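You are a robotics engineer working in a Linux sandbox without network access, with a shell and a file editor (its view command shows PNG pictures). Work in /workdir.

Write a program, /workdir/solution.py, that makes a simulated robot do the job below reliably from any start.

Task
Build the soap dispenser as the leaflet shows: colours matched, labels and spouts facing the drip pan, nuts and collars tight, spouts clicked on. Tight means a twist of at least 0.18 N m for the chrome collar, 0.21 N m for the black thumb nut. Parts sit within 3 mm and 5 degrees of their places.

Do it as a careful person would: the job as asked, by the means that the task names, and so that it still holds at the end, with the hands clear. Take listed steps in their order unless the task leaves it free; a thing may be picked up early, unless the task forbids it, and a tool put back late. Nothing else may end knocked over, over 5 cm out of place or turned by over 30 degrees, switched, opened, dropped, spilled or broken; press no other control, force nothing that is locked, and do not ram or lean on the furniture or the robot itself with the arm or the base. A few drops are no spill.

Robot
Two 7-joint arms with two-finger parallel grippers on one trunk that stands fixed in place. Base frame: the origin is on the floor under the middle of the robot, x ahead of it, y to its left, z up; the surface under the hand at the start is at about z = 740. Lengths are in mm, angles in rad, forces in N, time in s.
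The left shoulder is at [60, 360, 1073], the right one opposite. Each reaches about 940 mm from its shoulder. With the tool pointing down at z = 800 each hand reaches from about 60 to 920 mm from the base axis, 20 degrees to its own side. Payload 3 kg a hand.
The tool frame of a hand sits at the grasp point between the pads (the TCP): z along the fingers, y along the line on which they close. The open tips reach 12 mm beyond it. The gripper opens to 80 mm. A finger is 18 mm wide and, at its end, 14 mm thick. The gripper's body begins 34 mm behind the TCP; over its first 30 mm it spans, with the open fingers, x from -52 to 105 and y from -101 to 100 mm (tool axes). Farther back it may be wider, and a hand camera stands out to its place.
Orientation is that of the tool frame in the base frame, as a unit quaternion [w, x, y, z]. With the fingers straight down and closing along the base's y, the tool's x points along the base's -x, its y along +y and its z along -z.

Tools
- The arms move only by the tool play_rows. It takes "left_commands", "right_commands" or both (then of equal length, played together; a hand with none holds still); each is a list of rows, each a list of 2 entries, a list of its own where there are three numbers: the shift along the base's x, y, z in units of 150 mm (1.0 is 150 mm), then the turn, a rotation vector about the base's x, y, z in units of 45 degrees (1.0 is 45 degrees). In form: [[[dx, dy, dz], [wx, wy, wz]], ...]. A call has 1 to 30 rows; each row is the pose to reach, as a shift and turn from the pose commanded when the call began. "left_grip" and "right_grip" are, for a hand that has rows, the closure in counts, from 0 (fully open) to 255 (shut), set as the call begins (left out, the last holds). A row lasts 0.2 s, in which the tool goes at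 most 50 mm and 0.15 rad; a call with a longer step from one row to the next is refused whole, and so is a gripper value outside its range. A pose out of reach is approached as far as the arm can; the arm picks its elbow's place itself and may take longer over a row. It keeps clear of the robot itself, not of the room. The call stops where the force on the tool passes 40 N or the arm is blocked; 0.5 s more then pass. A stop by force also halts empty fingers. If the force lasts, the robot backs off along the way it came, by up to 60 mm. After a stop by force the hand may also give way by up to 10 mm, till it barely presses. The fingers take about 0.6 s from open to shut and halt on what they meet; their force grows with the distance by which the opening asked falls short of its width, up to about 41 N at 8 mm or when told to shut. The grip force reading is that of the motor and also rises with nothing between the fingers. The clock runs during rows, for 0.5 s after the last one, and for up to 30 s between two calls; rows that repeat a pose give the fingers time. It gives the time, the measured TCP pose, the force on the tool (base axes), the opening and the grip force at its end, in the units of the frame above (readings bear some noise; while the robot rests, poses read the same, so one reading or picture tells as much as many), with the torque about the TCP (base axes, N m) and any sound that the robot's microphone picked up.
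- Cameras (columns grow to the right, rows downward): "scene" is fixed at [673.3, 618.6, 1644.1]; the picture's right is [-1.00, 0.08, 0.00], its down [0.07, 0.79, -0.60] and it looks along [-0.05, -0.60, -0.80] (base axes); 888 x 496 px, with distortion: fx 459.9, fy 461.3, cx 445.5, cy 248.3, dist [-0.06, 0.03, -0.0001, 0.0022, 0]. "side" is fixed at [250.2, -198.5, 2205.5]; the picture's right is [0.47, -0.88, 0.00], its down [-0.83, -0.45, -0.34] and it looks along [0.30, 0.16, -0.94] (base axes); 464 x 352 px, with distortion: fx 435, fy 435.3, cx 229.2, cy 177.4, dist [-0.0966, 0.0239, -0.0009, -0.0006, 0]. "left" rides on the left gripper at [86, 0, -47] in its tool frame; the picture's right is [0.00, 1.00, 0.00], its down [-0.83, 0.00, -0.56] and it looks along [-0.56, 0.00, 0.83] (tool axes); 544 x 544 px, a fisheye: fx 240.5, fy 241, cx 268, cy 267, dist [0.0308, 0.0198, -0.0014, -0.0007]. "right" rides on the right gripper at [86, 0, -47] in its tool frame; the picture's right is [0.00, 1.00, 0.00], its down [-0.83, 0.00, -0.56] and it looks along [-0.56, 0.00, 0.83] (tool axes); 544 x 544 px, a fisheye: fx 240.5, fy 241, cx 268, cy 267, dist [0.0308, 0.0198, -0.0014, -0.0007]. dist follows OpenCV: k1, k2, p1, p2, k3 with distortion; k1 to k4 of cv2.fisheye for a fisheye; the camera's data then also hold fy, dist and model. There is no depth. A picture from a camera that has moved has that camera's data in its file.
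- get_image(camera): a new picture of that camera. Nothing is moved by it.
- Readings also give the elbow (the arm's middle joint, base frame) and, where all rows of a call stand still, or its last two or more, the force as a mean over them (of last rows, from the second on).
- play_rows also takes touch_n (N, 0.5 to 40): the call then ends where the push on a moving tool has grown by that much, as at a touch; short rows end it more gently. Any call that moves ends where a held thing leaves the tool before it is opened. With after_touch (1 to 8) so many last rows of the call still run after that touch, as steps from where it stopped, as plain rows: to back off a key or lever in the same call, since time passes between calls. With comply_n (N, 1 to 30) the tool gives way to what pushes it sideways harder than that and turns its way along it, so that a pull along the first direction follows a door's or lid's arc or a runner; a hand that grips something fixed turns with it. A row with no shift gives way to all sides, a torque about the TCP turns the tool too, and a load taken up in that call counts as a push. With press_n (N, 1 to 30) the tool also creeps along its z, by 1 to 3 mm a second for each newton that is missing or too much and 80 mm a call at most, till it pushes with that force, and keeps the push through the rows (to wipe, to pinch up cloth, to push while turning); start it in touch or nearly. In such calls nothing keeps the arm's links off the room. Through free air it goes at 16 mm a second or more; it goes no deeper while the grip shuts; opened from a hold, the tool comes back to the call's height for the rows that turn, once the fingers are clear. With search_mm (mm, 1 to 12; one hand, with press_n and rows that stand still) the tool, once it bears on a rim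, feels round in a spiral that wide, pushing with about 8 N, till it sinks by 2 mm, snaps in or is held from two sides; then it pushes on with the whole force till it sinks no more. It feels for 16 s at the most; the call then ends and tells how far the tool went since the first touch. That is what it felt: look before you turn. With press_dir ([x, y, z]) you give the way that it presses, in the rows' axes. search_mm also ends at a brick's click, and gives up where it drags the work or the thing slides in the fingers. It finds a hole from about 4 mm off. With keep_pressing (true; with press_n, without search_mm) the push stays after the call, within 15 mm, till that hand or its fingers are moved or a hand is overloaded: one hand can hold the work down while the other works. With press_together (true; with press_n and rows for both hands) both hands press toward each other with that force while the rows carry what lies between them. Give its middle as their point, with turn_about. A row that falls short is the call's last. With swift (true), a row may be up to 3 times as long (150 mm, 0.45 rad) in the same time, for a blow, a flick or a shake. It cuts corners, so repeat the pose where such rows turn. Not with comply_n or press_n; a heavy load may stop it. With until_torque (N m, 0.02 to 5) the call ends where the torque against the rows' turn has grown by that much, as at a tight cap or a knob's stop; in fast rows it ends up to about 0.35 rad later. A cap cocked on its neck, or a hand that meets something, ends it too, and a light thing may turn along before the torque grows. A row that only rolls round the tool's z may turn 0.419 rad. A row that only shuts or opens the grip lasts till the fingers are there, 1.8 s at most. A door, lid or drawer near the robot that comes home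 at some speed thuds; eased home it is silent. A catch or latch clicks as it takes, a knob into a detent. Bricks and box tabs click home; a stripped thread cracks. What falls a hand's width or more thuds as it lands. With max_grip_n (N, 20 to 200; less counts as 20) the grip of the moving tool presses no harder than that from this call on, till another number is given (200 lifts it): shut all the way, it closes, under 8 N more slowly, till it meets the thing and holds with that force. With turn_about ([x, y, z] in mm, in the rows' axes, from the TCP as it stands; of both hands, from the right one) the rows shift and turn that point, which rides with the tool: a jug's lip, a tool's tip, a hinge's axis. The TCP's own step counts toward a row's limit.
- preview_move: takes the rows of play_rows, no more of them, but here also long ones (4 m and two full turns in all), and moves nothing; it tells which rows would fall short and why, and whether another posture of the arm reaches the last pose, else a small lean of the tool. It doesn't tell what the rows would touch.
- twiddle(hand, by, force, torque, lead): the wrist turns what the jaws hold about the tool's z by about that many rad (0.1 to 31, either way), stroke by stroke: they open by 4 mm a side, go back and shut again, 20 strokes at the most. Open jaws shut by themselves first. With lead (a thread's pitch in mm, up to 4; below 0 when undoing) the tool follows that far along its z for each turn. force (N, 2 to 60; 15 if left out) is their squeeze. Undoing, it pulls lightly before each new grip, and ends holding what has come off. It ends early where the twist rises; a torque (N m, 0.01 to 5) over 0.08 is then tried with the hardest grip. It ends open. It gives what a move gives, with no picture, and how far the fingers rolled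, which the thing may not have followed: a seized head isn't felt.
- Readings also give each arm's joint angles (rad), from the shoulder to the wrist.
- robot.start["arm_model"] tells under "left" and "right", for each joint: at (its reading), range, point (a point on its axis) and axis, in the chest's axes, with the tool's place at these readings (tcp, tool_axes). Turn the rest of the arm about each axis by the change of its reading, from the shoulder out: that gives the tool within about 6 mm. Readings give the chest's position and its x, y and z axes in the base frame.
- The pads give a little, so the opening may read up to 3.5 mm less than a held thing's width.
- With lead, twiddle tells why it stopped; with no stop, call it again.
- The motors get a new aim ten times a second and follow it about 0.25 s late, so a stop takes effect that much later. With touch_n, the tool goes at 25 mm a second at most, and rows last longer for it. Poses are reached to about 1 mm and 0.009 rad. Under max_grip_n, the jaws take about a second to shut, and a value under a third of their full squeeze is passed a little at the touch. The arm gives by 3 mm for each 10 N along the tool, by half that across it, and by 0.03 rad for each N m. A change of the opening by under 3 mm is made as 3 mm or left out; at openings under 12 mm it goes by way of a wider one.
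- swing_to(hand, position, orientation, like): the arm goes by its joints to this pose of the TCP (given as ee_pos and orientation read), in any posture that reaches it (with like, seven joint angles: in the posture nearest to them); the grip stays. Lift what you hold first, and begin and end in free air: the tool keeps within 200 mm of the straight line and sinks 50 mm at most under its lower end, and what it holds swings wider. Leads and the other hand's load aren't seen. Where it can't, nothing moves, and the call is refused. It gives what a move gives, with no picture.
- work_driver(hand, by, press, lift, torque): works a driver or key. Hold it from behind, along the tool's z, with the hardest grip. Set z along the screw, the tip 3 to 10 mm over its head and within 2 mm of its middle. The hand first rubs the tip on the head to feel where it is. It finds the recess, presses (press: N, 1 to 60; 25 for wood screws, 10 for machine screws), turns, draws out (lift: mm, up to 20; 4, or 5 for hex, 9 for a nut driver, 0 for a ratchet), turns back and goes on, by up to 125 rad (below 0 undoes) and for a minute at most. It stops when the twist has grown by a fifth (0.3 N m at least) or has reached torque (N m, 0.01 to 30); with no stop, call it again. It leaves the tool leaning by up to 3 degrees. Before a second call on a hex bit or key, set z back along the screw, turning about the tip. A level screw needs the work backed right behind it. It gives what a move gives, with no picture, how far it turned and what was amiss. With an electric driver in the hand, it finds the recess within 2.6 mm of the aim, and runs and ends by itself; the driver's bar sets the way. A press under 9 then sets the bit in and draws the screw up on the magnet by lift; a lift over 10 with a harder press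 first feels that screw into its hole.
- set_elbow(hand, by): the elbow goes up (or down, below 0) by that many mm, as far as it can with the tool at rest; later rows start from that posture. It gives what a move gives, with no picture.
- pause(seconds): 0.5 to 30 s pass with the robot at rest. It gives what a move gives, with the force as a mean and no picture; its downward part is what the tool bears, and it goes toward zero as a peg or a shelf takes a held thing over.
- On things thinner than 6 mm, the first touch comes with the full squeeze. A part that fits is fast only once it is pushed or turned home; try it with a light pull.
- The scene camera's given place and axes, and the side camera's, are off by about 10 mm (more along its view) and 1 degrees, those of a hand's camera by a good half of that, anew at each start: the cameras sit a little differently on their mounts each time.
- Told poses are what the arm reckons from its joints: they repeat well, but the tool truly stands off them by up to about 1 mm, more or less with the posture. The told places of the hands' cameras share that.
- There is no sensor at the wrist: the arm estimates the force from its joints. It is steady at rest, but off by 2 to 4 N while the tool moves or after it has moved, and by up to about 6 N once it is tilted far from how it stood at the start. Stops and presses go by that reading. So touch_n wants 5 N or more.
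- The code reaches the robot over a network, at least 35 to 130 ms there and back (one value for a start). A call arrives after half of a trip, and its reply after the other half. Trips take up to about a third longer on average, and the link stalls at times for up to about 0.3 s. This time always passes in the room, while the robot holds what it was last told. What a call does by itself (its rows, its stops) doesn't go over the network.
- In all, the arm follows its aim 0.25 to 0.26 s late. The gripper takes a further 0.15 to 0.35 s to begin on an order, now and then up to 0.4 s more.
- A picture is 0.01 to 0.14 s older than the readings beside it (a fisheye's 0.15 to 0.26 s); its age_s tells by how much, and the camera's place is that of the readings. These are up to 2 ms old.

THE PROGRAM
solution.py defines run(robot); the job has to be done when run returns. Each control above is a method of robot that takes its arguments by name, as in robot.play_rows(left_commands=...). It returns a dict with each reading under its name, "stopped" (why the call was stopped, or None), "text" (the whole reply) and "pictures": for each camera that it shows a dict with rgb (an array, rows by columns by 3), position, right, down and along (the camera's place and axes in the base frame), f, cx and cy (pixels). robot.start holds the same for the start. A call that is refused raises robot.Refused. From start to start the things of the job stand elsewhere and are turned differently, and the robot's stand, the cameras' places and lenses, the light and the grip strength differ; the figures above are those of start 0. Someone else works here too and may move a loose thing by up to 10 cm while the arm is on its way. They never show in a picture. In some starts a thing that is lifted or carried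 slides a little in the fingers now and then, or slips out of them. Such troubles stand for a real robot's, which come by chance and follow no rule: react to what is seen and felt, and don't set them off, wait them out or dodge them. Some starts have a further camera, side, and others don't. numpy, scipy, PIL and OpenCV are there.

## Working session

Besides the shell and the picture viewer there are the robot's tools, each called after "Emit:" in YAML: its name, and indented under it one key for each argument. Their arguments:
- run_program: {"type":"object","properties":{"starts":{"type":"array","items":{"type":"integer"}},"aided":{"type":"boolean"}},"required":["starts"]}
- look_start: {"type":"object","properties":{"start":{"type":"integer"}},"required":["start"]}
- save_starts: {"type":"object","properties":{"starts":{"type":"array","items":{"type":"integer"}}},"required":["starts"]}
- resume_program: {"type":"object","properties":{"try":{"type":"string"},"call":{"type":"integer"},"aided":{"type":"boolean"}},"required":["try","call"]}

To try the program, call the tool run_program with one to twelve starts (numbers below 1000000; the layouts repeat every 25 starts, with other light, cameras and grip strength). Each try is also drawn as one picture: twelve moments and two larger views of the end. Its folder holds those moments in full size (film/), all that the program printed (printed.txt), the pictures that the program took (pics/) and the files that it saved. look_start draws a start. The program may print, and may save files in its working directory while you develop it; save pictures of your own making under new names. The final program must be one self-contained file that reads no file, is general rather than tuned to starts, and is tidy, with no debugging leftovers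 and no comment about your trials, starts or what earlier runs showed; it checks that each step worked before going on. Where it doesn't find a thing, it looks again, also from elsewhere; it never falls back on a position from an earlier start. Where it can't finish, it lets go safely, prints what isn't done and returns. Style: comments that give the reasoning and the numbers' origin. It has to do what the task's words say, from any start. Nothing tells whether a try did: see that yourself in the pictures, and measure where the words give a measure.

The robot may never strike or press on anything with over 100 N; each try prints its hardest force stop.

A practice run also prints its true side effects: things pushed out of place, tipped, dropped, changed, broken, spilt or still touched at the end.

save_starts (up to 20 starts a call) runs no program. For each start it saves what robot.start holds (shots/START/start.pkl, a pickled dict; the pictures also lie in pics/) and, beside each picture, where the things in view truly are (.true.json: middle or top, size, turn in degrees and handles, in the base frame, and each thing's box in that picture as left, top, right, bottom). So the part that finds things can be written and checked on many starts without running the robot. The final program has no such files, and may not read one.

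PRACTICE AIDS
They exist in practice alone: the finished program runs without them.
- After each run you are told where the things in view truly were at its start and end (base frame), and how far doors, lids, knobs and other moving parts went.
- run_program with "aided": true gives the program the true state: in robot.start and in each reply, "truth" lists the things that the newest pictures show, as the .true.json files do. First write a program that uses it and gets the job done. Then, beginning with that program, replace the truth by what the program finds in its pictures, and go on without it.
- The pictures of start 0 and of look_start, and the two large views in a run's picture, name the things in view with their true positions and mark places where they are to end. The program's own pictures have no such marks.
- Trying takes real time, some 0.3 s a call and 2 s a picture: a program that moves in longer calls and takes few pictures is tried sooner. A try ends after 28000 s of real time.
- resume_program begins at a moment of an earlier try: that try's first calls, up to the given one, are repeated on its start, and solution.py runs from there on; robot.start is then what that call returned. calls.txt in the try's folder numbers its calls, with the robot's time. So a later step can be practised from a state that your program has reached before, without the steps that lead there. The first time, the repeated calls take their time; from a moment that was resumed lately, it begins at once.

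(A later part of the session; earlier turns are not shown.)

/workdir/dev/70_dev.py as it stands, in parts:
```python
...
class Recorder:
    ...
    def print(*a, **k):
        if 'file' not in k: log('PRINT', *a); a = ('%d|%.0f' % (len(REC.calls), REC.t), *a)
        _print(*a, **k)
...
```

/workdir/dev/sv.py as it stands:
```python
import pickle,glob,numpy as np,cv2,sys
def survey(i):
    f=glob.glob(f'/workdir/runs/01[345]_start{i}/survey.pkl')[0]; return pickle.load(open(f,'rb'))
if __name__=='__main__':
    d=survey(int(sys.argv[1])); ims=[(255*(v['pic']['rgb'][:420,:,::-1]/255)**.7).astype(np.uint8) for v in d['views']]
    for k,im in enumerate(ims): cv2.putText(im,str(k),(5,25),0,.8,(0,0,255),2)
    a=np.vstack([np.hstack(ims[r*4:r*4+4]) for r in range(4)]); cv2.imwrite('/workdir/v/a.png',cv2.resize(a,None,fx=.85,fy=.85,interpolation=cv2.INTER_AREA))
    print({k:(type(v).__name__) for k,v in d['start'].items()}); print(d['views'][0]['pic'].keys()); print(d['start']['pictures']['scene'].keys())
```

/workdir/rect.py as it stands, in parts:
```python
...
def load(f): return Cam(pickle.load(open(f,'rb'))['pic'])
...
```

```bash
cd /workdir && cat src/32_search.py; grep -v '^[0-9|]*     [lr] ' runs/022_start23/log.txt | awk -F'|' '$1>=775' | grep -v witness | grep -v ELBOW | cut -c1-200 | head -40
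```

```text
def distance_to(cells):
    """For each cell of a map, how far the nearest of the marked cells is."""
    return cv2.distanceTransform((~cells).astype(np.uint8), cv2.DIST_L2, 5)


class Relief:
    """The height of the topmost solid over each square millimetre of the table."""

    LOW, SIZE = np.array([380, -900]), np.array([800, 1700])

    def __init__(self, solids, under=None):
        self.z = np.zeros(self.SIZE, np.float32) if under is None else under.copy()
        for k, (frame, half) in enumerate(zip(solids.frames, solids.halves)):
            span = np.abs(frame[:2, :3]) @ half + 1
            x, y = (np.arange(*np.clip([int(c - s - low), int(c + s - low) + 2], 0, size))
                    for c, s, low, size in zip(frame[:2, 3], span, self.LOW, self.SIZE))
            if len(x) and len(y):
                cells = self.z[x[0]:x[-1] + 1, y[0]:y[-1] + 1]
                tops = np.stack(np.meshgrid(x + self.LOW[0], y + self.LOW[1], [2000.0], indexing="ij"), -1).reshape(-1, 3)
                enter, leave = solids.only([k]).cut(tops, tops - 2000 * Z, 0)
                np.maximum(cells, np.where(enter < leave, 2000 * (1 - enter), 0).reshape(cells.shape), out=cells)
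        self.widened = {0: self.z}

    def at(self, points, margin=0):
        """The greatest height within the margin of each point; for a margin below 0, the least."""
        if margin not in self.widened:
            disc = cv2.getStructuringElement(cv2.MORPH_ELLIPSE, (2 * abs(margin) + 1,) * 2)
            self.widened[margin] = (cv2.dilate if margin > 0 else cv2.erode)(self.z, disc)
        x, y = (np.clip(points[..., k] - self.LOW[k] + 0.5, 0, self.SIZE[k] - 1).astype(np.int32) for k in (0, 1))
        return self.widened[margin][x, y]


class Layers:
    """The views laid onto surfaces at given heights over the ground, to find things by their top view.

    An edge that truly lies at such a height falls on the same cells in all views, and others don't.
    A cell holds the edge's strength and its doubled direction as a complex number.
    """

    STEP = 2.0

    def __init__(self, views, low, high, ground):
        self.views, self.low, self.levels = views, np.array(low, float), {}
        self.cells = np.stack(np.meshgrid(*(np.arange(a, b, self.STEP) for a, b in zip(low, high)), [0.0], indexing="ij"), -1)[:, :, 0]
        self.cells[..., 2] = ground(self.cells)
        z = self.cells[..., 2].astype(np.float32)
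        self.even = cv2.morphologyEx(z, cv2.MORPH_GRADIENT, np.ones((3, 3))) < 3

    def level(self, height, tone):
        if height not in self.levels:
            size = self.cells.shape[:2]
            edges, tones, total = np.zeros(size, np.complex64), np.zeros((len(TONES), *size), np.float32), np.zeros(size, np.float32)
            for view in self.views:
                first, last = (np.clip((view.eye[:2] + d - self.low) / self.STEP, 0, size).astype(int) for d in ((-480, -380), (480, 380)))
                if (last - first).min() < 8:
                    continue
                window = np.s_[first[0]:last[0], first[1]:last[1]]
                points = self.cells[window] + height * Z
                few = points[2::4, 2::4]
                distance = np.linalg.norm(view.eye - few, axis=-1)
                weight = view.sees(few.reshape(-1, 3), 4).reshape(distance.shape) * (200 * np.maximum(view.eye[2] - few[..., 2], 0) / distance ** 2) ** 2
                weight = cv2.resize(weight.astype(np.float32), points.shape[1::-1])
                uv = view.project(points).astype(np.float32)
                image = sample(view.image, uv)
                gx, gy = cv2.Sobel(image, -1, 0, 1, scale=0.25), cv2.Sobel(image, -1, 1, 0, scale=0.25)
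                xx, yy, xy = (cv2.transform(a * b, np.ones((1, 3))) for a, b in ((gx, gx), (gy, gy), (gx, gy)))
                edges[window] += weight * (xx - yy + 2j * xy) / (xx + yy + (8 * view.grain) ** 2)
                for k, name in enumerate(TONES):
                    tones[k][window] += weight * sample(view.tones[name], uv)
                total[window] += weight
            total += 0.1
            self.levels[height] = edges * self.even / total, (tones / total).astype(np.uint8)
        edges, tones = self.levels[height]
        if tone:
            edges = edges * cv2.dilate(tones[TONES.index(tone)], np.ones((5, 5))) / np.float32(255)
        return [cv2.GaussianBlur(np.ascontiguousarray(c), (0, 0), 0.6) for c in (edges.real, edges.imag)]

    def find(self, shape, rest, yaws, tone, count, allowed=True):
        """The best places for a shape that rests so, as (score, pose), best first."""
        eye = np.array([3.0, 2.0, 1e4])
        points, tangent, *_ = shape.contour(rest, eye)
        keep = (np.abs(tangent[:, 2]) < 0.5) & ~shape.solids.at(rest).hide(points, eye)
        every = max(1, keep.sum() // 50)
        points, tangent = points[keep][::every], tangent[keep][::every]
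        middle = (points.min(0) + points.max(0)) / 2 * [1, 1, 0]
        # Heights are put in steps of 4 mm, and only the five commonest are used.
        heights = 4 * np.round(points[:, 2] / 4)
        values, counts = np.unique(heights, return_counts=True)
        values = values[np.argsort(-counts)[:5]]
        heights = values[np.abs(heights[:, None] - values).argmin(1)]
        pad = int(np.linalg.norm((points - middle)[:, :2], axis=1).max() / self.STEP) + 2
        maps = {h: [np.pad(c, pad) for c in self.level(h, tone)] for h in values}
        n, m = self.even.shape
        best, best_yaw = np.zeros((n, m), np.float32), np.zeros((n, m), np.float32)
        for yaw in yaws:
            score = np.zeros((n, m), np.float32)
            cells = np.round(place(turn(Z, yaw), points - middle)[:, :2] / self.STEP).astype(int) + pad
            for (i, j), angle, h in zip(cells, 2 * (np.arctan2(tangent[:, 1], tangent[:, 0]) + np.radians(yaw)), heights):
                for layer, factor in zip(maps[h], (-np.cos(angle), -np.sin(angle))):
                    cv2.scaleAdd(layer[i:i + n, j:j + m], factor / len(cells), score, score)
            best_yaw[score > best] = yaw
            np.maximum(best, score, out=best)
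        peaks = np.argwhere((best == cv2.dilate(best, np.ones((9, 9)))) & (best > 0.04) & allowed)
        peaks = peaks[np.argsort(-best[tuple(peaks.T)])[:count]]
        floor = ndimage.median_filter(self.cells[..., 2], 3)
        return [(float(best[i, j]), shift(*self.cells[i, j, :2], floor[i, j]) @ turn(Z, best_yaw[i, j]) @ shift(-middle) @ rest)
                for i, j in peaks]


def triangulate(views):
    """Points of print and other texture that two of the views both show."""
    sift, points = cv2.SIFT_create(contrastThreshold=0.02), [np.zeros((0, 3))]
    found = [(view, *sift.detectAndCompute(np.clip(view.image.mean(-1), 0, 255).astype(np.uint8), None)) for view in views]
    for (a, spots_a, marks_a), (b, spots_b, marks_b) in itertools.combinations(found, 2):
        pairs = [m for m, second in cv2.BFMatcher().knnMatch(marks_a, marks_b, 2) if m.distance < 0.8 * second.distance]
        ray_a = a.rays(np.reshape([spots_a[m.queryIdx].pt for m in pairs], (-1, 2))) @ a.T[:3, :3].T
        ray_b = b.rays(np.reshape([spots_b[m.trainIdx].pt for m in pairs], (-1, 2))) @ b.T[:3, :3].T
        normal, between_eyes = np.cross(ray_a, ray_b), b.eye - a.eye
        sine = np.linalg.norm(normal, axis=1) + 1e-9
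        depth = (np.cross(between_eyes, ray_b) * normal).sum(1) / sine ** 2
        # Sight lines have to meet, at a fair angle, and beyond the fingers.
        good = (np.abs(normal @ between_eyes) < 1.5 * sine) & (sine > 0.14) & (depth > 130)
        points.append(a.eye + (ray_a * depth[:, None])[good])
    return np.concatenate(points)
778|1459   fit verify pspout e0.65 d -0.4,-1.9,0.0 r -0.0,0.0,3.7  pic 135
778|1459 POINT pspout
786|1469   fit verify pspout e0.67 d -0.4,-1.7,0.0 r -0.0,0.0,3.8  pic 137
786|1469 POINT pspout
794|1479   fit verify pspout e0.65 d -0.4,-1.8,-0.0 r 0.0,0.0,3.6  pic 139
794|1479 POINT pspout
802|1489   fit verify pspout e0.64 d -0.2,-1.9,0.0 r -0.0,0.0,3.6  pic 141
802|1489 POINT pspout
810|1499   fit verify pspout e0.67 d -0.3,-1.8,0.0 r -0.0,0.0,3.8  pic 143
810|1499 POINT pspout
818|1510   fit verify pspout e0.64 d -0.5,-1.8,0.0 r -0.0,0.0,3.8  pic 145
818|1510 POINT pspout
826|1520   fit verify pspout e0.64 d -0.3,-1.8,-0.0 r 0.0,0.0,3.7  pic 147
826|1520 POINT pspout
834|1530   fit verify pspout e0.64 d -0.5,-1.9,-0.0 r 0.0,0.0,3.6  pic 149
834|1530 POINT pspout
842|1540   fit verify pspout e0.66 d -0.2,-1.8,-0.0 r 0.0,0.0,3.6  pic 151
842|1540 POINT pspout
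850|1550   fit verify pspout e0.65 d 0.1,-2.0,0.0 r -0.0,0.0,3.8  pic 153
850|1550 POINT pspout
858|1560   fit verify pspout e0.66 d -0.5,-1.8,-0.0 r 0.0,0.0,3.6  pic 155
858|1560 POINT pspout
866|1571   fit verify pspout e0.66 d -0.4,-1.8,-0.0 r 0.0,0.0,3.5  pic 157
866|1571 POINT pspout
874|1581   fit verify pspout e0.62 d -0.5,-2.0,0.0 r -0.0,0.0,3.9  pic 159
874|1581 POINT pspout
882|1591   fit verify pspout e0.65 d -0.4,-2.0,-0.0 r 0.0,0.0,3.5  pic 161
882|1591 POINT pspout
890|1601   fit verify pspout e0.64 d -0.3,-2.0,0.0 r -0.0,0.0,3.6  pic 163
890|1601 POINT pspout
898|1611   fit verify pspout e0.65 d -0.0,-1.8,0.0 r -0.0,0.0,3.7  pic 165
898|1611 POINT pspout
906|1621   fit verify pspout e0.65 d -0.5,-1.8,-0.0 r 0.0,0.0,3.7  pic 167
906|1621 PRINT Stopped: the purple spout could not be put in its place.
906|1621 LET_GO 
908|1626 STRAIGHTEN right -0.4,-0.1,0.1,2.3,0.0,0.9,-0.4 None
908|1626 PRINT Not done: purple spout.
```

```bash
cd /workdir && awk -F'|' '$1>=755 && $1<=796' runs/022_start23/log.txt | grep -v witness | cut -c1-230; grep -v '^[0-9|]*     [lr] ' runs/022_start4/log.txt | awk -F'|' '$1>=250 && $1<=336' | grep -v witness | grep -v ELBOW | cut -c1-200
```

```text
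755|1418     r travel 26 634.6,-95.9,816.2 d 0.2,0.3,0.0 a0.2 F -1.2,0.7,-2.4 Mz0.11 j-2.567 q0.2,0.6,0.2,-0.2 g79.8/0  
756|1418 SEARCH inspect 2s pspout 642.3,-97.9,759.8 t0 e0.56 
756|1418 PLAN pspout 642.3,-97.9,759.8 t0  right lean 0>0 w24/40 final cost 0.5
757|1428     r travel 30 625.6,-114.0,832.8 d 0.4,-0.7,0.4 a0.2 F 0.7,-0.2,-0.1 Mz0.16 j-0.061 q0.6,0.6,-0.2,0.1 g39.7/0  
758|1428   fit approach pspout e0.59 d 0.1,-0.2,0.2 r 0.0,-0.0,0.2  pic 131
759|1428     r line 1 624.8,-113.3,824.1 d -0.5,0.2,-0.5 a0.3 F 0.0,-1.1,-1.8 Mz0.20 j-0.061 q0.6,0.6,-0.1,0.1 g39.7/0  
760|1431     r line 12 625.5,-113.4,767.3 d 0.2,0.1,-0.3 a0.1 F -1.4,-0.1,-0.2 Mz0.11 j-0.099 q0.6,0.7,-0.1,0.2 g39.7/0  
761|1433     r grip 1 625.5,-113.4,767.2 d -0.0,-0.0,-0.1 a0.0 F -1.5,-0.3,-0.5 Mz0.14 j-0.099 q0.6,0.7,-0.1,0.2 g23.1/24  
762|1433     r line 1 625.1,-113.8,782.4 d -0.4,-0.4,0.2 a0.0 F 0.1,-0.2,-2.5 Mz-0.12 j-0.094 q0.6,0.7,-0.1,0.2 g23.1/25  
763|1438     r travel 19 784.5,-132.6,939.9 d -0.1,0.4,0.7 a0.4 F 0.9,0.0,-1.5 Mz0.03 j-2.388 q0.1,0.8,0.3,-0.2 g23.1/25  
764|1438   fit check_hold pspout e0.61 d 0.4,2.2,-0.3 r -1.1,-3.8,-5.9  pic 132
764|1438   base check_host e0.57 d -0.5,0.5 r0.17 785.4,-60.4 pic 132
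764|1438   fit check_host pflask e0.19 d 0.0,0.4,0.0 r 0.0,-0.0,0.0 tru -1.0,-0.4,-0.8 pic 132
765|1440     r line 1 784.8,-133.7,933.4 d -0.0,-0.7,-0.5 a0.3 F 0.5,-0.2,-2.2 Mz-0.04 j-2.503 q0.1,0.9,0.3,-0.2 g23.1/25  
766|1441     r line 3 785.1,-132.1,922.8 d 0.3,0.9,-0.1 a0.2 F -1.9,1.4,-0.3 Mz0.11 j-2.508 q0.1,0.9,0.3,-0.2 g23.1/25  
767|1443     r line 7 785.9,-133.5,909.9 d 1.1,-0.5,8.0 a0.3 F 1.0,2.2,-1.5 Mz0.01 j-2.508 q0.1,0.9,0.3,-0.2 g23.1/25 7 (right hand): the force on the tool changed by as much as  snap
768|1444     r grip 1 785.3,-132.2,910.0 d -0.6,1.3,0.1 a0.0 F 0.5,2.1,-2.9 Mz0.11 j-2.506 q0.1,0.9,0.3,-0.2 g35.1/0  
769|1445     r line 6 784.8,-132.6,975.4 d -0.5,-0.4,0.4 a0.0 F 0.7,-0.7,-2.2 Mz0.05 j-2.512 q0.1,0.9,0.3,-0.2 g35.1/0  
770|1445   fit verify pspout e0.67 d -0.2,-1.7,0.1 r -0.0,-0.0,4.2  pic 133
770|1445 POINT pspout
771|1451     r travel 20 784.7,-133.4,975.1 d 0.2,-0.3,-0.5 a0.4 F -0.6,0.0,-2.0 Mz0.11 j-0.131 q0.4,0.8,-0.1,0.1 g39.0/0  
773|1454     r line 13 784.5,-133.0,910.9 d -0.0,0.1,0.3 a0.1 F 1.6,0.8,-1.6 Mz0.13 j-0.134 q0.4,0.8,-0.1,0.1 g39.0/0  
774|1455     r grip 1 784.5,-132.9,910.8 d 0.0,0.1,-0.1 a0.0 F 1.5,0.7,-1.7 Mz0.12 j-0.134 q0.4,0.8,-0.1,0.1 g23.2/25  
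775|1456     r roll 3 784.6,-133.0,910.8 d 0.1,-0.1,0.0 a0.1 F 0.6,1.5,0.2 Mz0.25 j-0.072 q0.4,0.8,-0.1,0.1 g23.0/25  
776|1457     r grip 1 784.6,-133.1,910.8 d -0.0,-0.1,0.0 a0.0 F 0.5,1.3,0.2 Mz0.10 j-0.072 q0.4,0.8,-0.1,0.1 g40.0/0  
777|1459     r line 6 784.4,-132.9,975.9 d -0.2,0.2,0.1 a0.0 F 1.4,0.7,-2.5 Mz-0.14 j-0.066 q0.4,0.8,-0.1,0.1 g40.0/0  
778|1459   fit verify pspout e0.65 d -0.4,-1.9,0.0 r -0.0,0.0,3.7  pic 135
778|1459 POINT pspout
779|1461     r travel 3 784.9,-133.4,975.8 d 0.5,0.1,0.2 a0.4 F -1.8,0.5,-0.8 Mz0.02 j-0.120 q0.3,0.8,-0.1,0.1 g40.0/0  
781|1464     r line 14 784.2,-133.7,910.6 d -0.2,-0.2,0.0 a0.1 F 0.6,-0.2,-2.5 Mz0.18 j-0.131 q0.3,0.8,-0.1,0.1 g40.0/0  
782|1465     r grip 1 784.2,-133.6,910.7 d 0.0,0.1,0.1 a0.2 F 0.9,0.2,-2.4 Mz0.20 j-0.131 q0.3,0.8,-0.1,0.1 g23.2/24  
783|1466     r roll 2 784.2,-133.4,910.8 d 0.0,0.2,0.1 a0.4 F -1.1,0.0,-0.8 Mz0.34 j-0.075 q0.4,0.8,-0.1,0.1 g23.0/25  
784|1467     r grip 1 784.2,-133.4,910.7 d -0.0,-0.0,-0.1 a0.0 F -1.1,-0.2,-0.9 Mz0.22 j-0.075 q0.4,0.8,-0.1,0.1 g40.0/0  
785|1469     r line 6 783.6,-133.1,976.0 d -0.6,0.3,0.3 a0.1 F 0.5,-0.8,-1.9 Mz0.09 j-0.070 q0.3,0.8,-0.1,0.1 g40.0/0  
786|1469   fit verify pspout e0.67 d -0.4,-1.7,0.0 r -0.0,0.0,3.8  pic 137
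786|1469 POINT pspout
787|1471     r travel 3 784.2,-134.4,975.0 d -0.2,-1.1,-0.5 a0.4 F -0.7,-0.4,-0.7 Mz0.22 j-0.119 q0.3,0.8,-0.1,0.0 g40.0/0  
789|1474     r line 13 784.6,-132.3,910.5 d 0.2,1.0,-0.0 a0.1 F 0.0,-0.3,-1.1 Mz0.08 j-0.141 q0.4,0.9,-0.1,0.1 g40.0/0  
790|1475     r grip 1 784.7,-132.2,910.5 d 0.1,0.1,-0.0 a0.0 F 0.0,-0.4,-1.0 Mz0.09 j-0.141 q0.4,0.9,-0.1,0.1 g23.2/25  
791|1476     r roll 2 784.7,-132.2,910.5 d 0.0,0.0,0.0 a0.3 F 0.1,0.9,-1.4 Mz0.34 j-0.082 q0.4,0.9,-0.1,0.1 g23.0/25  
792|1477     r grip 1 784.7,-132.2,910.5 d 0.0,0.0,0.0 a0.0 F 0.1,1.0,-1.9 Mz0.23 j-0.082 q0.4,0.9,-0.1,0.1 g40.0/0  
793|1479     r line 6 784.6,-132.7,975.3 d -0.1,-0.5,-0.2 a0.0 F 1.2,0.5,-1.6 Mz0.06 j-0.077 q0.4,0.8,-0.1,0.1 g40.0/0  
794|1479   fit verify pspout e0.65 d -0.4,-1.8,-0.0 r 0.0,0.0,3.6  pic 139
794|1479 POINT pspout
795|1481     r travel 3 784.9,-133.6,976.0 d 0.5,-0.1,0.5 a0.3 F -0.5,0.9,-2.2 Mz0.15 j-0.129 q0.4,0.8,-0.1,0.1 g40.0/0  
251|522 REVIEW 
263|552 STRAIGHTEN left -0.4,0.1,-0.2,2.1,0.0,1.0,-0.6 None
265|556   base confirm e0.61 d -0.3,0.1 r-0.07 782.9,-60.5 pic 69
265|556   fit confirm gtile e0.67 d -0.1,0.5,-0.0 r -0.0,-0.0,-0.2 tru 0.1,0.4,-0.3 pic 69
265|556   fit confirm otile e0.66 d -1.1,-0.0,0.1 r -0.0,-0.0,0.2 tru -0.0,0.8,-0.1 pic 69
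265|556   fit confirm ptile e0.72 d -0.3,0.0,0.0 r -0.0,0.0,-0.2 tru -0.1,1.1,-0.4 pic 69
265|556   fit confirm gflask e0.58 d 0.4,0.2,0.1 r -0.1,-0.0,-0.6 tru -0.1,0.0,-0.5 pic 69
265|556   fit confirm oflask e0.70 d 0.6,0.5,0.1 r 0.1,-0.0,-0.5 tru -0.2,-0.2,-0.5 pic 69
265|556   fit confirm pflask e0.54 d -0.2,-0.8,-0.1 r -0.1,-0.0,-0.2 tru 0.1,1.3,-0.5 pic 69
265|556   fit confirm pan e0.90 d -0.1,-0.0,-0.1 r 0.1,-0.1,-0.2 tru 0.2,0.8,-0.9 pic 69
265|556   fit confirm grid e0.70 d -0.7,-0.1,-0.6 r 0.0,-0.0,-0.1 tru 0.4,0.2,0.5 pic 69
265|556 SEARCH review 11s bar 665.5,-22.5,758.7 t23 e0.56 tru 0.5,-71.5,0.3
265|556 INSPECT bar
272|587 SEARCH inspect 4s bar 665.8,-22.8,759.7 t27 e0.57 tru 0.2,-71.2,-0.7
272|587 PLAN bar 665.8,-22.8,759.7 t27 aside right lean 6>21 w46/58 to 634.7,-254.6 cost 15.3
274|598 STRAIGHTEN left -0.6,0.1,-0.0,2.1,0.0,1.0,-0.6 None
276|603   fit approach bar e0.60 d 0.0,0.1,0.0 r -0.0,-0.0,0.0 tru 0.2,-71.3,-0.7 pic 73
282|612   fit check_hold bar e0.59 d -0.9,-0.1,0.5 r -0.1,3.3,-0.0 tru 0.8,-71.2,-0.9 pic 74
286|619 PLAN bar 634.5,-254.7,750.5 t0  right lean 0>0 w42/56 final cost 0.5
288|624   fit approach bar e0.69 d 0.0,0.7,0.0 r -0.0,0.0,-0.2 tru -0.5,-72.0,-0.5 pic 75
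294|634   fit check_hold bar e0.60 d 0.1,-0.7,1.0 r 0.3,-0.0,-0.3 tru -0.4,-70.6,-1.4 pic 76
294|634   base check_host e0.48 d 0.0,-0.1 r-0.34 783.3,-60.6 pic 76
335|686 LET_GO 
```

```bash
cd /workdir && for f in runs/0{17,18,19,20,21,22}_*/log.txt; do if grep -q POINT $f; then echo $f; grep -v '^[0-9|]*     [lr] \(travel\|line\|grip\)' $f | grep -v witness | grep -B1 -A2 POINT | cut -c1-150 | head -12; fi; done
```

```text
runs/021_start15/log.txt
824|1597   fit <genexpr> ospout e0.39 d 0.3,-0.0,0.0 r 0.0,-0.0,-1.0 tru -0.6,2.8,0.6 pic 150
824|1597 POINT ospout
829|1608     r roll 2 784.8,-108.3,909.6 d -0.0,-0.2,-0.1 a0.3 F 2.2,1.2,-1.0 Mz-0.16 j0.021 q0.3,0.9,0.1,-0.1 g23.0/29  
832|1610   fit <genexpr> ospout e0.38 d 0.0,-0.5,0.0 r 0.0,0.0,-0.8 tru 0.6,-2.9,-0.4 pic 152
runs/021_start22/log.txt
627|1192   fit <genexpr> ospout e0.68 d 0.4,1.8,-0.1 r 0.0,-0.0,-2.7 tru 0.4,0.2,0.4 pic 105
627|1192 POINT ospout
633|1208     l roll 3 783.3,40.1,911.4 d -0.1,-0.4,0.7 a0.4 F -0.5,-0.2,1.9 Mz0.45 j0.131 q0.3,1.0,0.2,-0.2 g23.0/33  
636|1211   fit <genexpr> ospout e0.35 d 1.1,-0.2,0.1 r 0.0,-0.0,-0.2 tru -0.3,-2.9,1.3 pic 107
runs/022_start22/log.txt
805|1538   fit verify ospout e0.71 d 0.5,-0.7,-0.0 r -0.0,-0.0,3.2 tru 0.3,-0.1,0.5 pic 141
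805|1538 POINT ospout
806|1540 ELBOW right 0.44>0.44 None
812|1556     l roll 2 783.9,39.2,910.4 d -0.2,-0.5,0.1 a0.1 F -0.2,1.2,1.5 Mz0.04 j0.138 q0.3,1.0,0.3,-0.2 g23.1/33  
runs/022_start23/log.txt
770|1445   fit verify pspout e0.67 d -0.2,-1.7,0.1 r -0.0,-0.0,4.2  pic 133
770|1445 POINT pspout
775|1456     r roll 3 784.6,-133.0,910.8 d 0.1,-0.1,0.0 a0.1 F 0.6,1.5,0.2 Mz0.25 j-0.072 q0.4,0.8,-0.1,0.1 g23.0/25  
778|1459   fit verify pspout e0.65 d -0.4,-1.9,0.0 r -0.0,0.0,3.7  pic 135
778|1459 POINT pspout
783|1466     r roll 2 784.2,-133.4,910.8 d 0.0,0.2,0.1 a0.4 F -1.1,0.0,-0.8 Mz0.34 j-0.075 q0.4,0.8,-0.1,0.1 g23.0/25  
786|1469   fit verify pspout e0.67 d -0.4,-1.7,0.0 r -0.0,0.0,3.8  pic 137
786|1469 POINT pspout
791|1476     r roll 2 784.7,-132.2,910.5 d 0.0,0.0,0.0 a0.3 F 0.1,0.9,-1.4 Mz0.34 j-0.082 q0.4,0.9,-0.1,0.1 g23.0/25  
794|1479   fit verify pspout e0.65 d -0.4,-1.8,-0.0 r 0.0,0.0,3.6  pic 139
794|1479 POINT pspout
799|1486     r roll 2 784.1,-133.4,910.2 d -0.0,-0.1,0.0 a0.4 F 1.1,-0.4,-1.7 Mz0.24 j-0.079 q0.4,0.9,-0.1,0.1 g23.0/25  
```

```bash
cd /workdir && ls runs/022_start23/ | head -20; cat runs/022_start23/printed.txt | tail -5; python - <<'EOF'
import pickle
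d=pickle.load(open('/workdir/runs/022_start23/rec.pkl','rb'))
for k in (770,778,786,794,906):
    for j in range(k-2,k+1):
        n,kw,r=d['calls'][j]
        if n=='get_image':
            print(j,[(t['name'],t['centre'],t.get('turn'),t.get('tilt')) for t in r['truth'] if 'spout' in t['name'] or 'flask' in t['name']])
print(d['calls'][766][2]['text'][:900])
print(d['calls'][774][2]['text'][:900])
EOF
```

```text
cal.pkl
calls.txt
film
film.png
log.txt
pics
printed.txt
rec.pkl
solution.py
906|1621 Stopped: the purple spout could not be put in its place.
908|1626 Not done: purple spout.
t 1626 calls 908 pics 168 wall 3309 cpu 142
769 [('green flask', [786.0, 11.0, 815.0], None, 0), ('orange flask', [785.0, -62.0, 815.0], None, 0), ('purple flask', [784.0, -133.0, 815.0], None, 0), ('green spout', [763.0, 11.0, 903.0], None, 0), ('orange spout', [762.0, -62.0, 903.0], None, 0)]
777 [('green flask', [786.0, 11.0, 815.0], None, 0), ('orange flask', [785.0, -62.0, 815.0], None, 0), ('purple flask', [784.0, -133.0, 815.0], None, 0), ('green spout', [763.0, 11.0, 903.0], None, 0), ('orange spout', [762.0, -62.0, 903.0], None, 0)]
785 [('green flask', [786.0, 11.0, 815.0], None, 0), ('orange flask', [785.0, -62.0, 815.0], None, 0), ('purple flask', [784.0, -133.0, 815.0], None, 0), ('green spout', [763.0, 11.0, 903.0], None, 0), ('orange spout', [762.0, -62.0, 903.0], None, 0)]
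793 [('green flask', [786.0, 11.0, 815.0], None, 0), ('orange flask', [785.0, -62.0, 815.0], None, 0), ('purple flask', [784.0, -133.0, 815.0], None, 0), ('green spout', [763.0, 11.0, 903.0], None, 0), ('orange spout', [762.0, -62.0, 903.0], None, 0)]
905 [('green flask', [786.0, 11.0, 815.0], None, 0), ('orange flask', [785.0, -62.0, 815.0], None, 0), ('purple flask', [784.0, -133.0, 815.0], None, 0), ('green spout', [763.0, 11.0, 903.0], None, 0), ('orange spout', [762.0, -62.0, 903.0], None, 0)]
t: 1442.7
left_ee_pos: [520.5, 668.7, 1029.8]
left_orientation: [-0.002, -0.001, 1.0, -0.003]
left_wrist_force: [1.3, 1.3, -1.0]
left_ft_torque: [-0.24, 0.06, 0.22]
left_finger_gap: 45.6
left_finger_force: 0.0
left_joint angles: [-0.321, 0.068, -0.274, 2.098, 0.026, 0.984, -0.607]
left_elbow: [148.0, 413.1, 1383.1]
right_ee_pos: [785.7, -133.4, 909.5]
right_orientation: [-0.005, 0.992, -0.124, -0.033]
right_wrist_force: [1.0, 2.2, -1.5]
right_ft_torque: [-0.3, 0.09, 0.01]
right_finger_gap: 23.1
right_finger_force: 24.9
right_joint angles: [0.12, 0.927, 0.291, 1.084, -0.209, 1.215, -2.508]
right_elbow: [354.8, -301.0, 1199.0]
right joints allow a turn about the tool's z of: [4.887, -1.222]
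chest position: [-0.0, 0.1, 1072.9]
chest axes: [[1.0, 0.0, 0.0], [0.0, 1.0, 0.0], [0.0, 0.0, 1.0]]
heard: snap
stopped in row 7 (right hand): the force on the tool changed by as much as was asked; the 
t: 1456.1
left_ee_pos: [520.4, 668.7, 1029.8]
left_orientation: [-0.002, -0.001, 1.0, -0.003]
left_wrist_force: [0.3, 0.8, -1.1]
left_ft_torque: [-0.12, -0.12, 0.24]
left_finger_gap: 45.6
left_finger_force: 0.1
left_joint angles: [-0.321, 0.068, -0.274, 2.098, 0.026, 0.984, -0.607]
left_elbow: [148.0, 413.1, 1383.1]
right_ee_pos: [784.4, -132.9, 910.4]
right_orientation: [0.002, -0.171, 0.985, -0.001]
right_wrist_force: [0.6, 1.5, 0.2]
right_ft_torque: [-0.1, 0.11, 0.25]
right_finger_gap: 23.0
right_finger_force: 24.9
right_joint angles: [0.358, 0.85, -0.08, 1.199, 0.068, 1.093, -0.072]
right_elbow: [336.1, -264.0, 1219.9]
right joints allow a turn about the tool's z of: [2.269, -3.84]
chest position: [-0.0, 0.1, 1072.9]
chest axes: [[1.0, 0.0, 0.0], [0.0, 1.0, 0.0], [0.0, 0.0, 1.0]]
```

```bash
cd /workdir && for f in runs/0{17,18,19,20,21,22}_*/log.txt; do if grep -q 'slipped' $f; then grep -v '^[0-9|]*     [lr] ' $f | awk -v f=$f '/slipped/{print substr(f,6,12), $1, $3,$4; s=1} s&&/SEARCH/{print "      ", substr($0,1,150); s=0}'; echo "      => $(grep PRINT $f | tail -1 | cut -c1-110)"; fi; done
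```

```text
017_start1/l 80|146 grid: it
       90|163 SEARCH review 0s grid 711.9,-64.1,776.7 t2 e0.49 tru -97.9,-333.9,-18.7
      => 257|515 PRINT Not done: bar, green tile, orange tile, purple tile, pump, pump, pump, green flask, orange flask
017_start2/l 137|254 green flask:
       150|281 SEARCH review 4s gflask 814.8,191.6,772.0 t90 e0.50 tru 0.2,-0.6,0.0
      => 868|1742 PRINT Not done: bar, green tile, orange tile, pump, pump, pump, green flask, orange flask, pan, grid,
017_start3/l 195|346 bar: it
       205|364 SEARCH review 1s bar None
      => 751|1456 PRINT Not done: bar, green tile, orange tile, pump, pump, pump, green flask, orange flask, pan, green
017_start4/l 134|243 bar: it
       148|276 SEARCH review 3s bar 863.5,-71.2,750.5 t0 e0.32 tru -2.5,6.2,11.5
      => 343|713 PRINT Not done: bar, pump, pump, pump, green flask, orange flask, purple flask, green spout, orange sp
018_start10/ 94|176 pan: it
       107|197 SEARCH review 1s pan 633.4,-89.9,755.1 t0 e0.83 tru -0.4,-0.1,-0.1
018_start10/ 234|392 pan: it
       247|414 SEARCH review 1s pan 634.4,-91.6,755.1 t0 e0.83 tru -0.4,-0.4,-0.1
      => 296|492 PRINT green flask: the bar could not be put in its place
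018_start4/l 403|638 pan: it
       415|658 SEARCH review 1s pan 634.8,-95.6,755.1 t0 e0.87 tru 0.2,0.6,-0.1
      => 403|638 PRINT pan: it slipped out of the fingers
020_start20/ 193|464 trouble it
       208|496 SEARCH review 4s pspout 703.8,-175.5,759.6 t0 e0.73 
      => 497|1234 PRINT Not done: bar, green tile, orange tile, purple tile, pump, pump, pump, green flask, orange flas
020_start5/l 293|695 trouble it
       309|728 SEARCH review 6s gspout 656.6,60.8,757.1 t90 e0.57 tru 0.4,0.2,-0.1
020_start5/l 405|969 trouble it
       421|1002 SEARCH review 7s gspout 629.6,30.1,756.9 t90 e0.50 tru 0.4,-0.1,0.1
      => 485|1266 PRINT Not done: bar, green tile, orange tile, purple tile, pump, pump, pump, green flask, orange flas
021_start11/ 853|1586 orange spout:
       868|1618 SEARCH review 5s ospout 645.2,79.1,759.8 t0 e0.77 tru 0.8,-1.1,-0.8
      => 922|1726 PRINT The dispenser is built.
021_start14/ 155|326 green flask:
       171|358 SEARCH review 3s gflask 636.4,41.9,803.8 t0 e0.59 tru 0.6,0.1,-0.8
      => 767|1448 PRINT The dispenser is built.
021_start15/ 333|666 bar: it
       345|686 SEARCH review 4s bar 626.0,-335.7,750.4 t0 e0.90 tru -0.0,-0.3,-0.4
      => 863|1678 PRINT The dispenser is built.
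021_start21/ 137|266 green flask:
       149|292 SEARCH review 8s gflask 865.1,-7.7,777.3 t97 e0.58 tru -1.1,-0.3,0.7
      => 381|938 PRINT Not done: bar, pump, pump, pump, green flask, orange flask, purple flask, green spout, orange sp
021_start22/ 97|189 orange tile:
       114|224 SEARCH review 4s otile 627.6,244.7,762.0 t0 e0.82 tru 0.4,0.3,0.0
      => 664|1269 PRINT The dispenser is built.
022_start21/ 486|943 pump: it
       502|980 SEARCH review 2s pump None
      => 1126|2331 PRINT Not done: pump, pump, green spout, orange spout, purple spout, collar, collar, collar.
022_start22/ 135|271 purple tile:
       145|290 SEARCH review 5s ptile 627.9,315.2,762.0 t0 e0.68 tru 0.1,-0.2,0.0
022_start22/ 510|957 pump: it
       523|985 SEARCH review 3s pump 857.4,-244.5,812.6 t0 e0.72 tru -0.4,0.5,-0.6
      => 846|1623 PRINT The dispenser is built.
022_start4/l 249|519 bar: it
       265|556 SEARCH review 11s bar 665.5,-22.5,758.7 t23 e0.56 tru 0.5,-71.5,0.3
      => 1014|1923 PRINT The dispenser is built.
```

```bash
cd /workdir && cat dev/p9.py; echo -----; cat dev/p10.py; echo -----; cat dev/env.py; cat dev/sub.py
```

```text
# share of fallen poses that a hand can take: python dev/p9.py kind [n]
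import sys; ARG=sys.argv[1:]; sys.argv=sys.argv[:1]
exec(open('/workdir/dev/p1.py').read())
ORDER=['pan','grid','tile','flask','bar','nut','pump','collar','spout']
def stage(w,name,k):
    B=w.base; n=ORDER.index(name)
    seats={'pan':[(w.pan,(-70,0,0))],'grid':[(w.grid,(-70,0,4))],'tile':[(p,(-35,p.y,0)) for p in w.tiles],'flask':[(p,(0,p.y,0)) for p in w.flasks],'bar':[(w.bar,(0,0,90.5))],
      'nut':[(p,(0,y,95.5)) for p,y in zip(w.nuts,(130,-130))],'pump':[(p,(0,f.y,111)) for p,f in zip(w.pumps,w.flasks)],'collar':[(p,(0,f.y,99)) for p,f in zip(w.collars,w.flasks)],'spout':[(p,(0,p.y,131)) for p in w.spouts]}
    for q in ORDER[:n]:
        for p,o in seats[q]: p.T=B.T@shift(o); p.placed=True
    k%=len(seats[name])
    for p,o in seats[name][:k]: p.T=B.T@shift(o); p.placed=True
    B.placed=True
    for p in w.loose(): p.T=None       # loose neighbours can be set aside
    return seats[name][k][0],B.T@shift(seats[name][k][1])
def samples(name,N,seed=0):
    rng=np.random.default_rng(seed); out=0
    while out<N:
        i=rng.integers(25); w,P=setup(i); P.grasps=G; p,goal=stage(w,name,rng.integers(3)); rel=w.relief(p)
        for _ in range(6):
            rests=[r for r in p.kind.unheld if r[2,2]<.9 or name!='flask']
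            x,y=rng.uniform(620,880),w.base.T[1,3]+rng.uniform(-300,300); rest=rests[rng.integers(len(rests))]
            T=shift(x,y,748)@turn(Z,rng.uniform(0,360))@shift(-place(rest,p.kind.middle)*[1,1,0])@rest
            skin=place(T,p.kind.skin); h=rel.at(skin).max()
            if h>790: continue
            T=settle(p.kind,raised(T,h-748),rel.at); p.T=T
            if w.collides(p,T) or angle_between(p.kind.nearest_rest(T)[2,:3],T[2,:3])>35: continue
            out+=1; yield w,P,p,goal
            p.T=None
if __name__=='__main__':
    name=ARG[0]; bad=[]; N=0; t0=time.time()
    for w,P,p,goal in samples(name,int(ARG[1])):
        N+=1; c=P.take(p,w.relief(p))[1].min()
        if np.isinf(c): bad.append('%.0f,%.0f,%.0f y0%.0f h%.0f t%.0f'%(p.middle[0],p.middle[1]-w.base.T[1,3],p.middle[2],w.base.T[1,3],heading(p.T[:3,2]),angle_between(p.T[:3,2],Z)))
    print(name,len(G[KINDS[name]].T),'grasps; no take',len(bad),'of',N,'%.0fs'%(time.time()-t0)); print(' | '.join(sorted(bad)))
-----
import sys; A0=sys.argv[1:]; sys.argv=sys.argv[:1]
exec(open('/workdir/dev/p9.py').read().split("if __name__")[0].replace("exec(open('/workdir/dev/p1.py').read())","exec(open('/workdir/dev/p1.py').read().split('if __name__')[0])"))
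kind=KINDS['flask']; base=list(GRIPS['flask'])
S=[(w,P,p,p.T) for w,P,p,goal in samples('flask',200) if np.isinf(P.take(p,w.relief(p))[1].min())]
print(len(S))
C=dict(cost=3,fine=-1)
opts={'neck126':[grip((0,0,102),9,24,range(0,360,15),147,(12,),**C)],
 'yaw15':[grip((0,0,z),9,48,range(0,360,90),147,(22,),yaws=(-15,15),**C) for z in (75,45,15)],
 'roll15':[grip((0,0,z),9,48,range(0,360,90),147,(22,),rolls=(-15,15),**C) for z in (75,45,15)],
 'plain':[grip((0,0,z),9,48,range(0,360,90),147,(10,),aside=(-10,0,10),**C) for z in (80,45,12)],
 'lying':[grip((0,14,z),6,48,ALONG_Y+ALONG_X,63,(12,),rest=1,**C) for z in (78,45,12)],
 'lyingroll':[grip((0,14,z),6,48,(0,90,180,270),63,(24,),rest=1,rolls=(-15,0,15),yaws=(-15,0,15),**C) for z in (78,45,12)],
 'lyingroll2':[grip((0,14,z),6,48,(0,90,180,270),63,(30,),rest=1,rolls=(-22,0,22),yaws=(-22,0,22),**C) for z in (72,45,18)],
 'lyingroll3':[grip((0,14,z),6,48,(0,90,180,270),63,(30,),rest=1,rolls=(-30,-15,0,15,30),yaws=(-30,-15,0,15,30),**C) for z in (72,45,18)],
 'necktop':[grip((0,0,102),4,24,(0,90,180,270),63,(16,),rest=1,rolls=(-30,-15,0,15,30),yaws=(-30,-15,0,15,30),**C)],
 }
for n,g in opts.items():
    GRIPS['flask']=g; t=time.time(); gg=Grasps(kind)
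    if 'lying' in n or n=='necktop': gg.spins=kind.likes
    ok=''
    for w,P,p,T in S:
        p.T=T; P.grasps={kind:gg}; ok+='+' if np.isfinite(P.take(p,w.relief(p))[1].min()) else '.'
    print('%-10s %5d %s %d %.0fs'%(n,len(gg.T),ok,ok.count('+'),time.time()-t),flush=True)
-----
import sys,time,pickle,glob,types
sys.path[:0]=['/workdir','/workdir/dev']
for f in sorted(glob.glob('/workdir/src/[1-5]*.py')): exec(compile(open(f).read(),f,'exec'))
from sv import survey
cv2.setNumThreads(1); np.set_printoptions(precision=2,suppress=True,linewidth=160)
def load_views(i):
    d=survey(i); cams={'left':Camera(),'right':Camera()}
    return d,cams,[View(v['pic'],cams[v['hand']],v['pose'],v['gap']) for v in d['views']]
def overlay(v,items,scale=4,pad=12,gamma=.7,others=Solids(),box=None):
    pts=[v.contour(sh,T,others)[1] for sh,T in items]; uv=np.concatenate(pts)
    if not len(uv): return np.zeros((10,10,3),np.uint8)
    lo=np.maximum(uv.min(0)-pad,0).astype(int); hi=np.minimum(uv.max(0)+pad,543).astype(int)
    if box is not None: lo,hi=np.array(box[:2]),np.array(box[2:])
    if scale>20: scale=scale/max(hi-lo)
    im=(255*np.clip(v.image[lo[1]:hi[1],lo[0]:hi[0],::-1]/255,0,1)**gamma).astype(np.uint8); im=cv2.resize(im,None,fx=scale,fy=scale,interpolation=cv2.INTER_CUBIC)
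    for p in uv: cv2.circle(im,tuple((((p-lo+.5)*scale-.5)*16).astype(int)),13,(0,0,255),-1,cv2.LINE_AA,4)
    return im
def mosaic(ims,W=1600):
    rows=[];cur=[]
    for i in ims:
        i=i[:,:W]
        if sum(c.shape[1]+3 for c in cur)+i.shape[1]>W and cur: rows.append(cur);cur=[]
        cur.append(i)
    rows.append(cur); out=[]
    for r in rows:
        h=max(i.shape[0] for i in r); x=np.hstack([cv2.copyMakeBorder(i,0,h-i.shape[0]+3,0,3,0) for i in r]); out.append(cv2.copyMakeBorder(x,0,0,0,max(0,W+3-x.shape[1]),0)[:,:W+3])
    return np.vstack(out)
def label(im,t):
    im=np.ascontiguousarray(im); cv2.putText(im,str(t),(3,13),0,.42,(0,0,0),3); cv2.putText(im,str(t),(3,13),0,.42,(0,255,255),1); return im
def ortho(views,z,x0,x1,y0,y1,step=1.,power=3):
    xs=np.arange(x1,x0,-step); ys=np.arange(y1,y0,-step); P=np.stack([*np.meshgrid(xs,ys,indexing='ij'),np.full((len(xs),len(ys)),z)],-1)
    acc=0;W=1e-30
    for v in views:
        c=P[::6,::6]; m=cv2.resize(v.sees(c.reshape(-1,3),5).reshape(c.shape[:2]).astype(np.float32),P.shape[1::-1])>.99
        d=P-v.eye; r=np.linalg.norm(d,axis=-1); w=(m*(-d[...,2]/r*200/r).clip(0)**power)[...,None]
        acc=acc+w*sample(v.image,v.project(P)); W=W+w
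    return (255*np.clip(acc/W/255,0,1)**.8).astype(np.uint8)[...,::-1]
def calibrated(i):
    d,cams,V=load_views(i); c=pickle.load(open('/workdir/dev/cal.pkl','rb'))[i]
    for h in cams: cams[h].mount,cams[h].drift=c['mount'][h],c['drift'][h]
    for v,e in zip(V,d['views']): v.hand=hand_solids(e['gap']).only(slice(0,5)).at(v.camera.drift@e['pose'])
    return d,c,V
def sub(f,a,b):
    f='/workdir/src/'+[x for x in __import__('os').listdir('/workdir/src') if x.startswith(str(f))][0]
    s=open(f).read(); assert s.count(a)==1,(f,a,s.count(a)); open(f,'w').write(s.replace(a,b))
```

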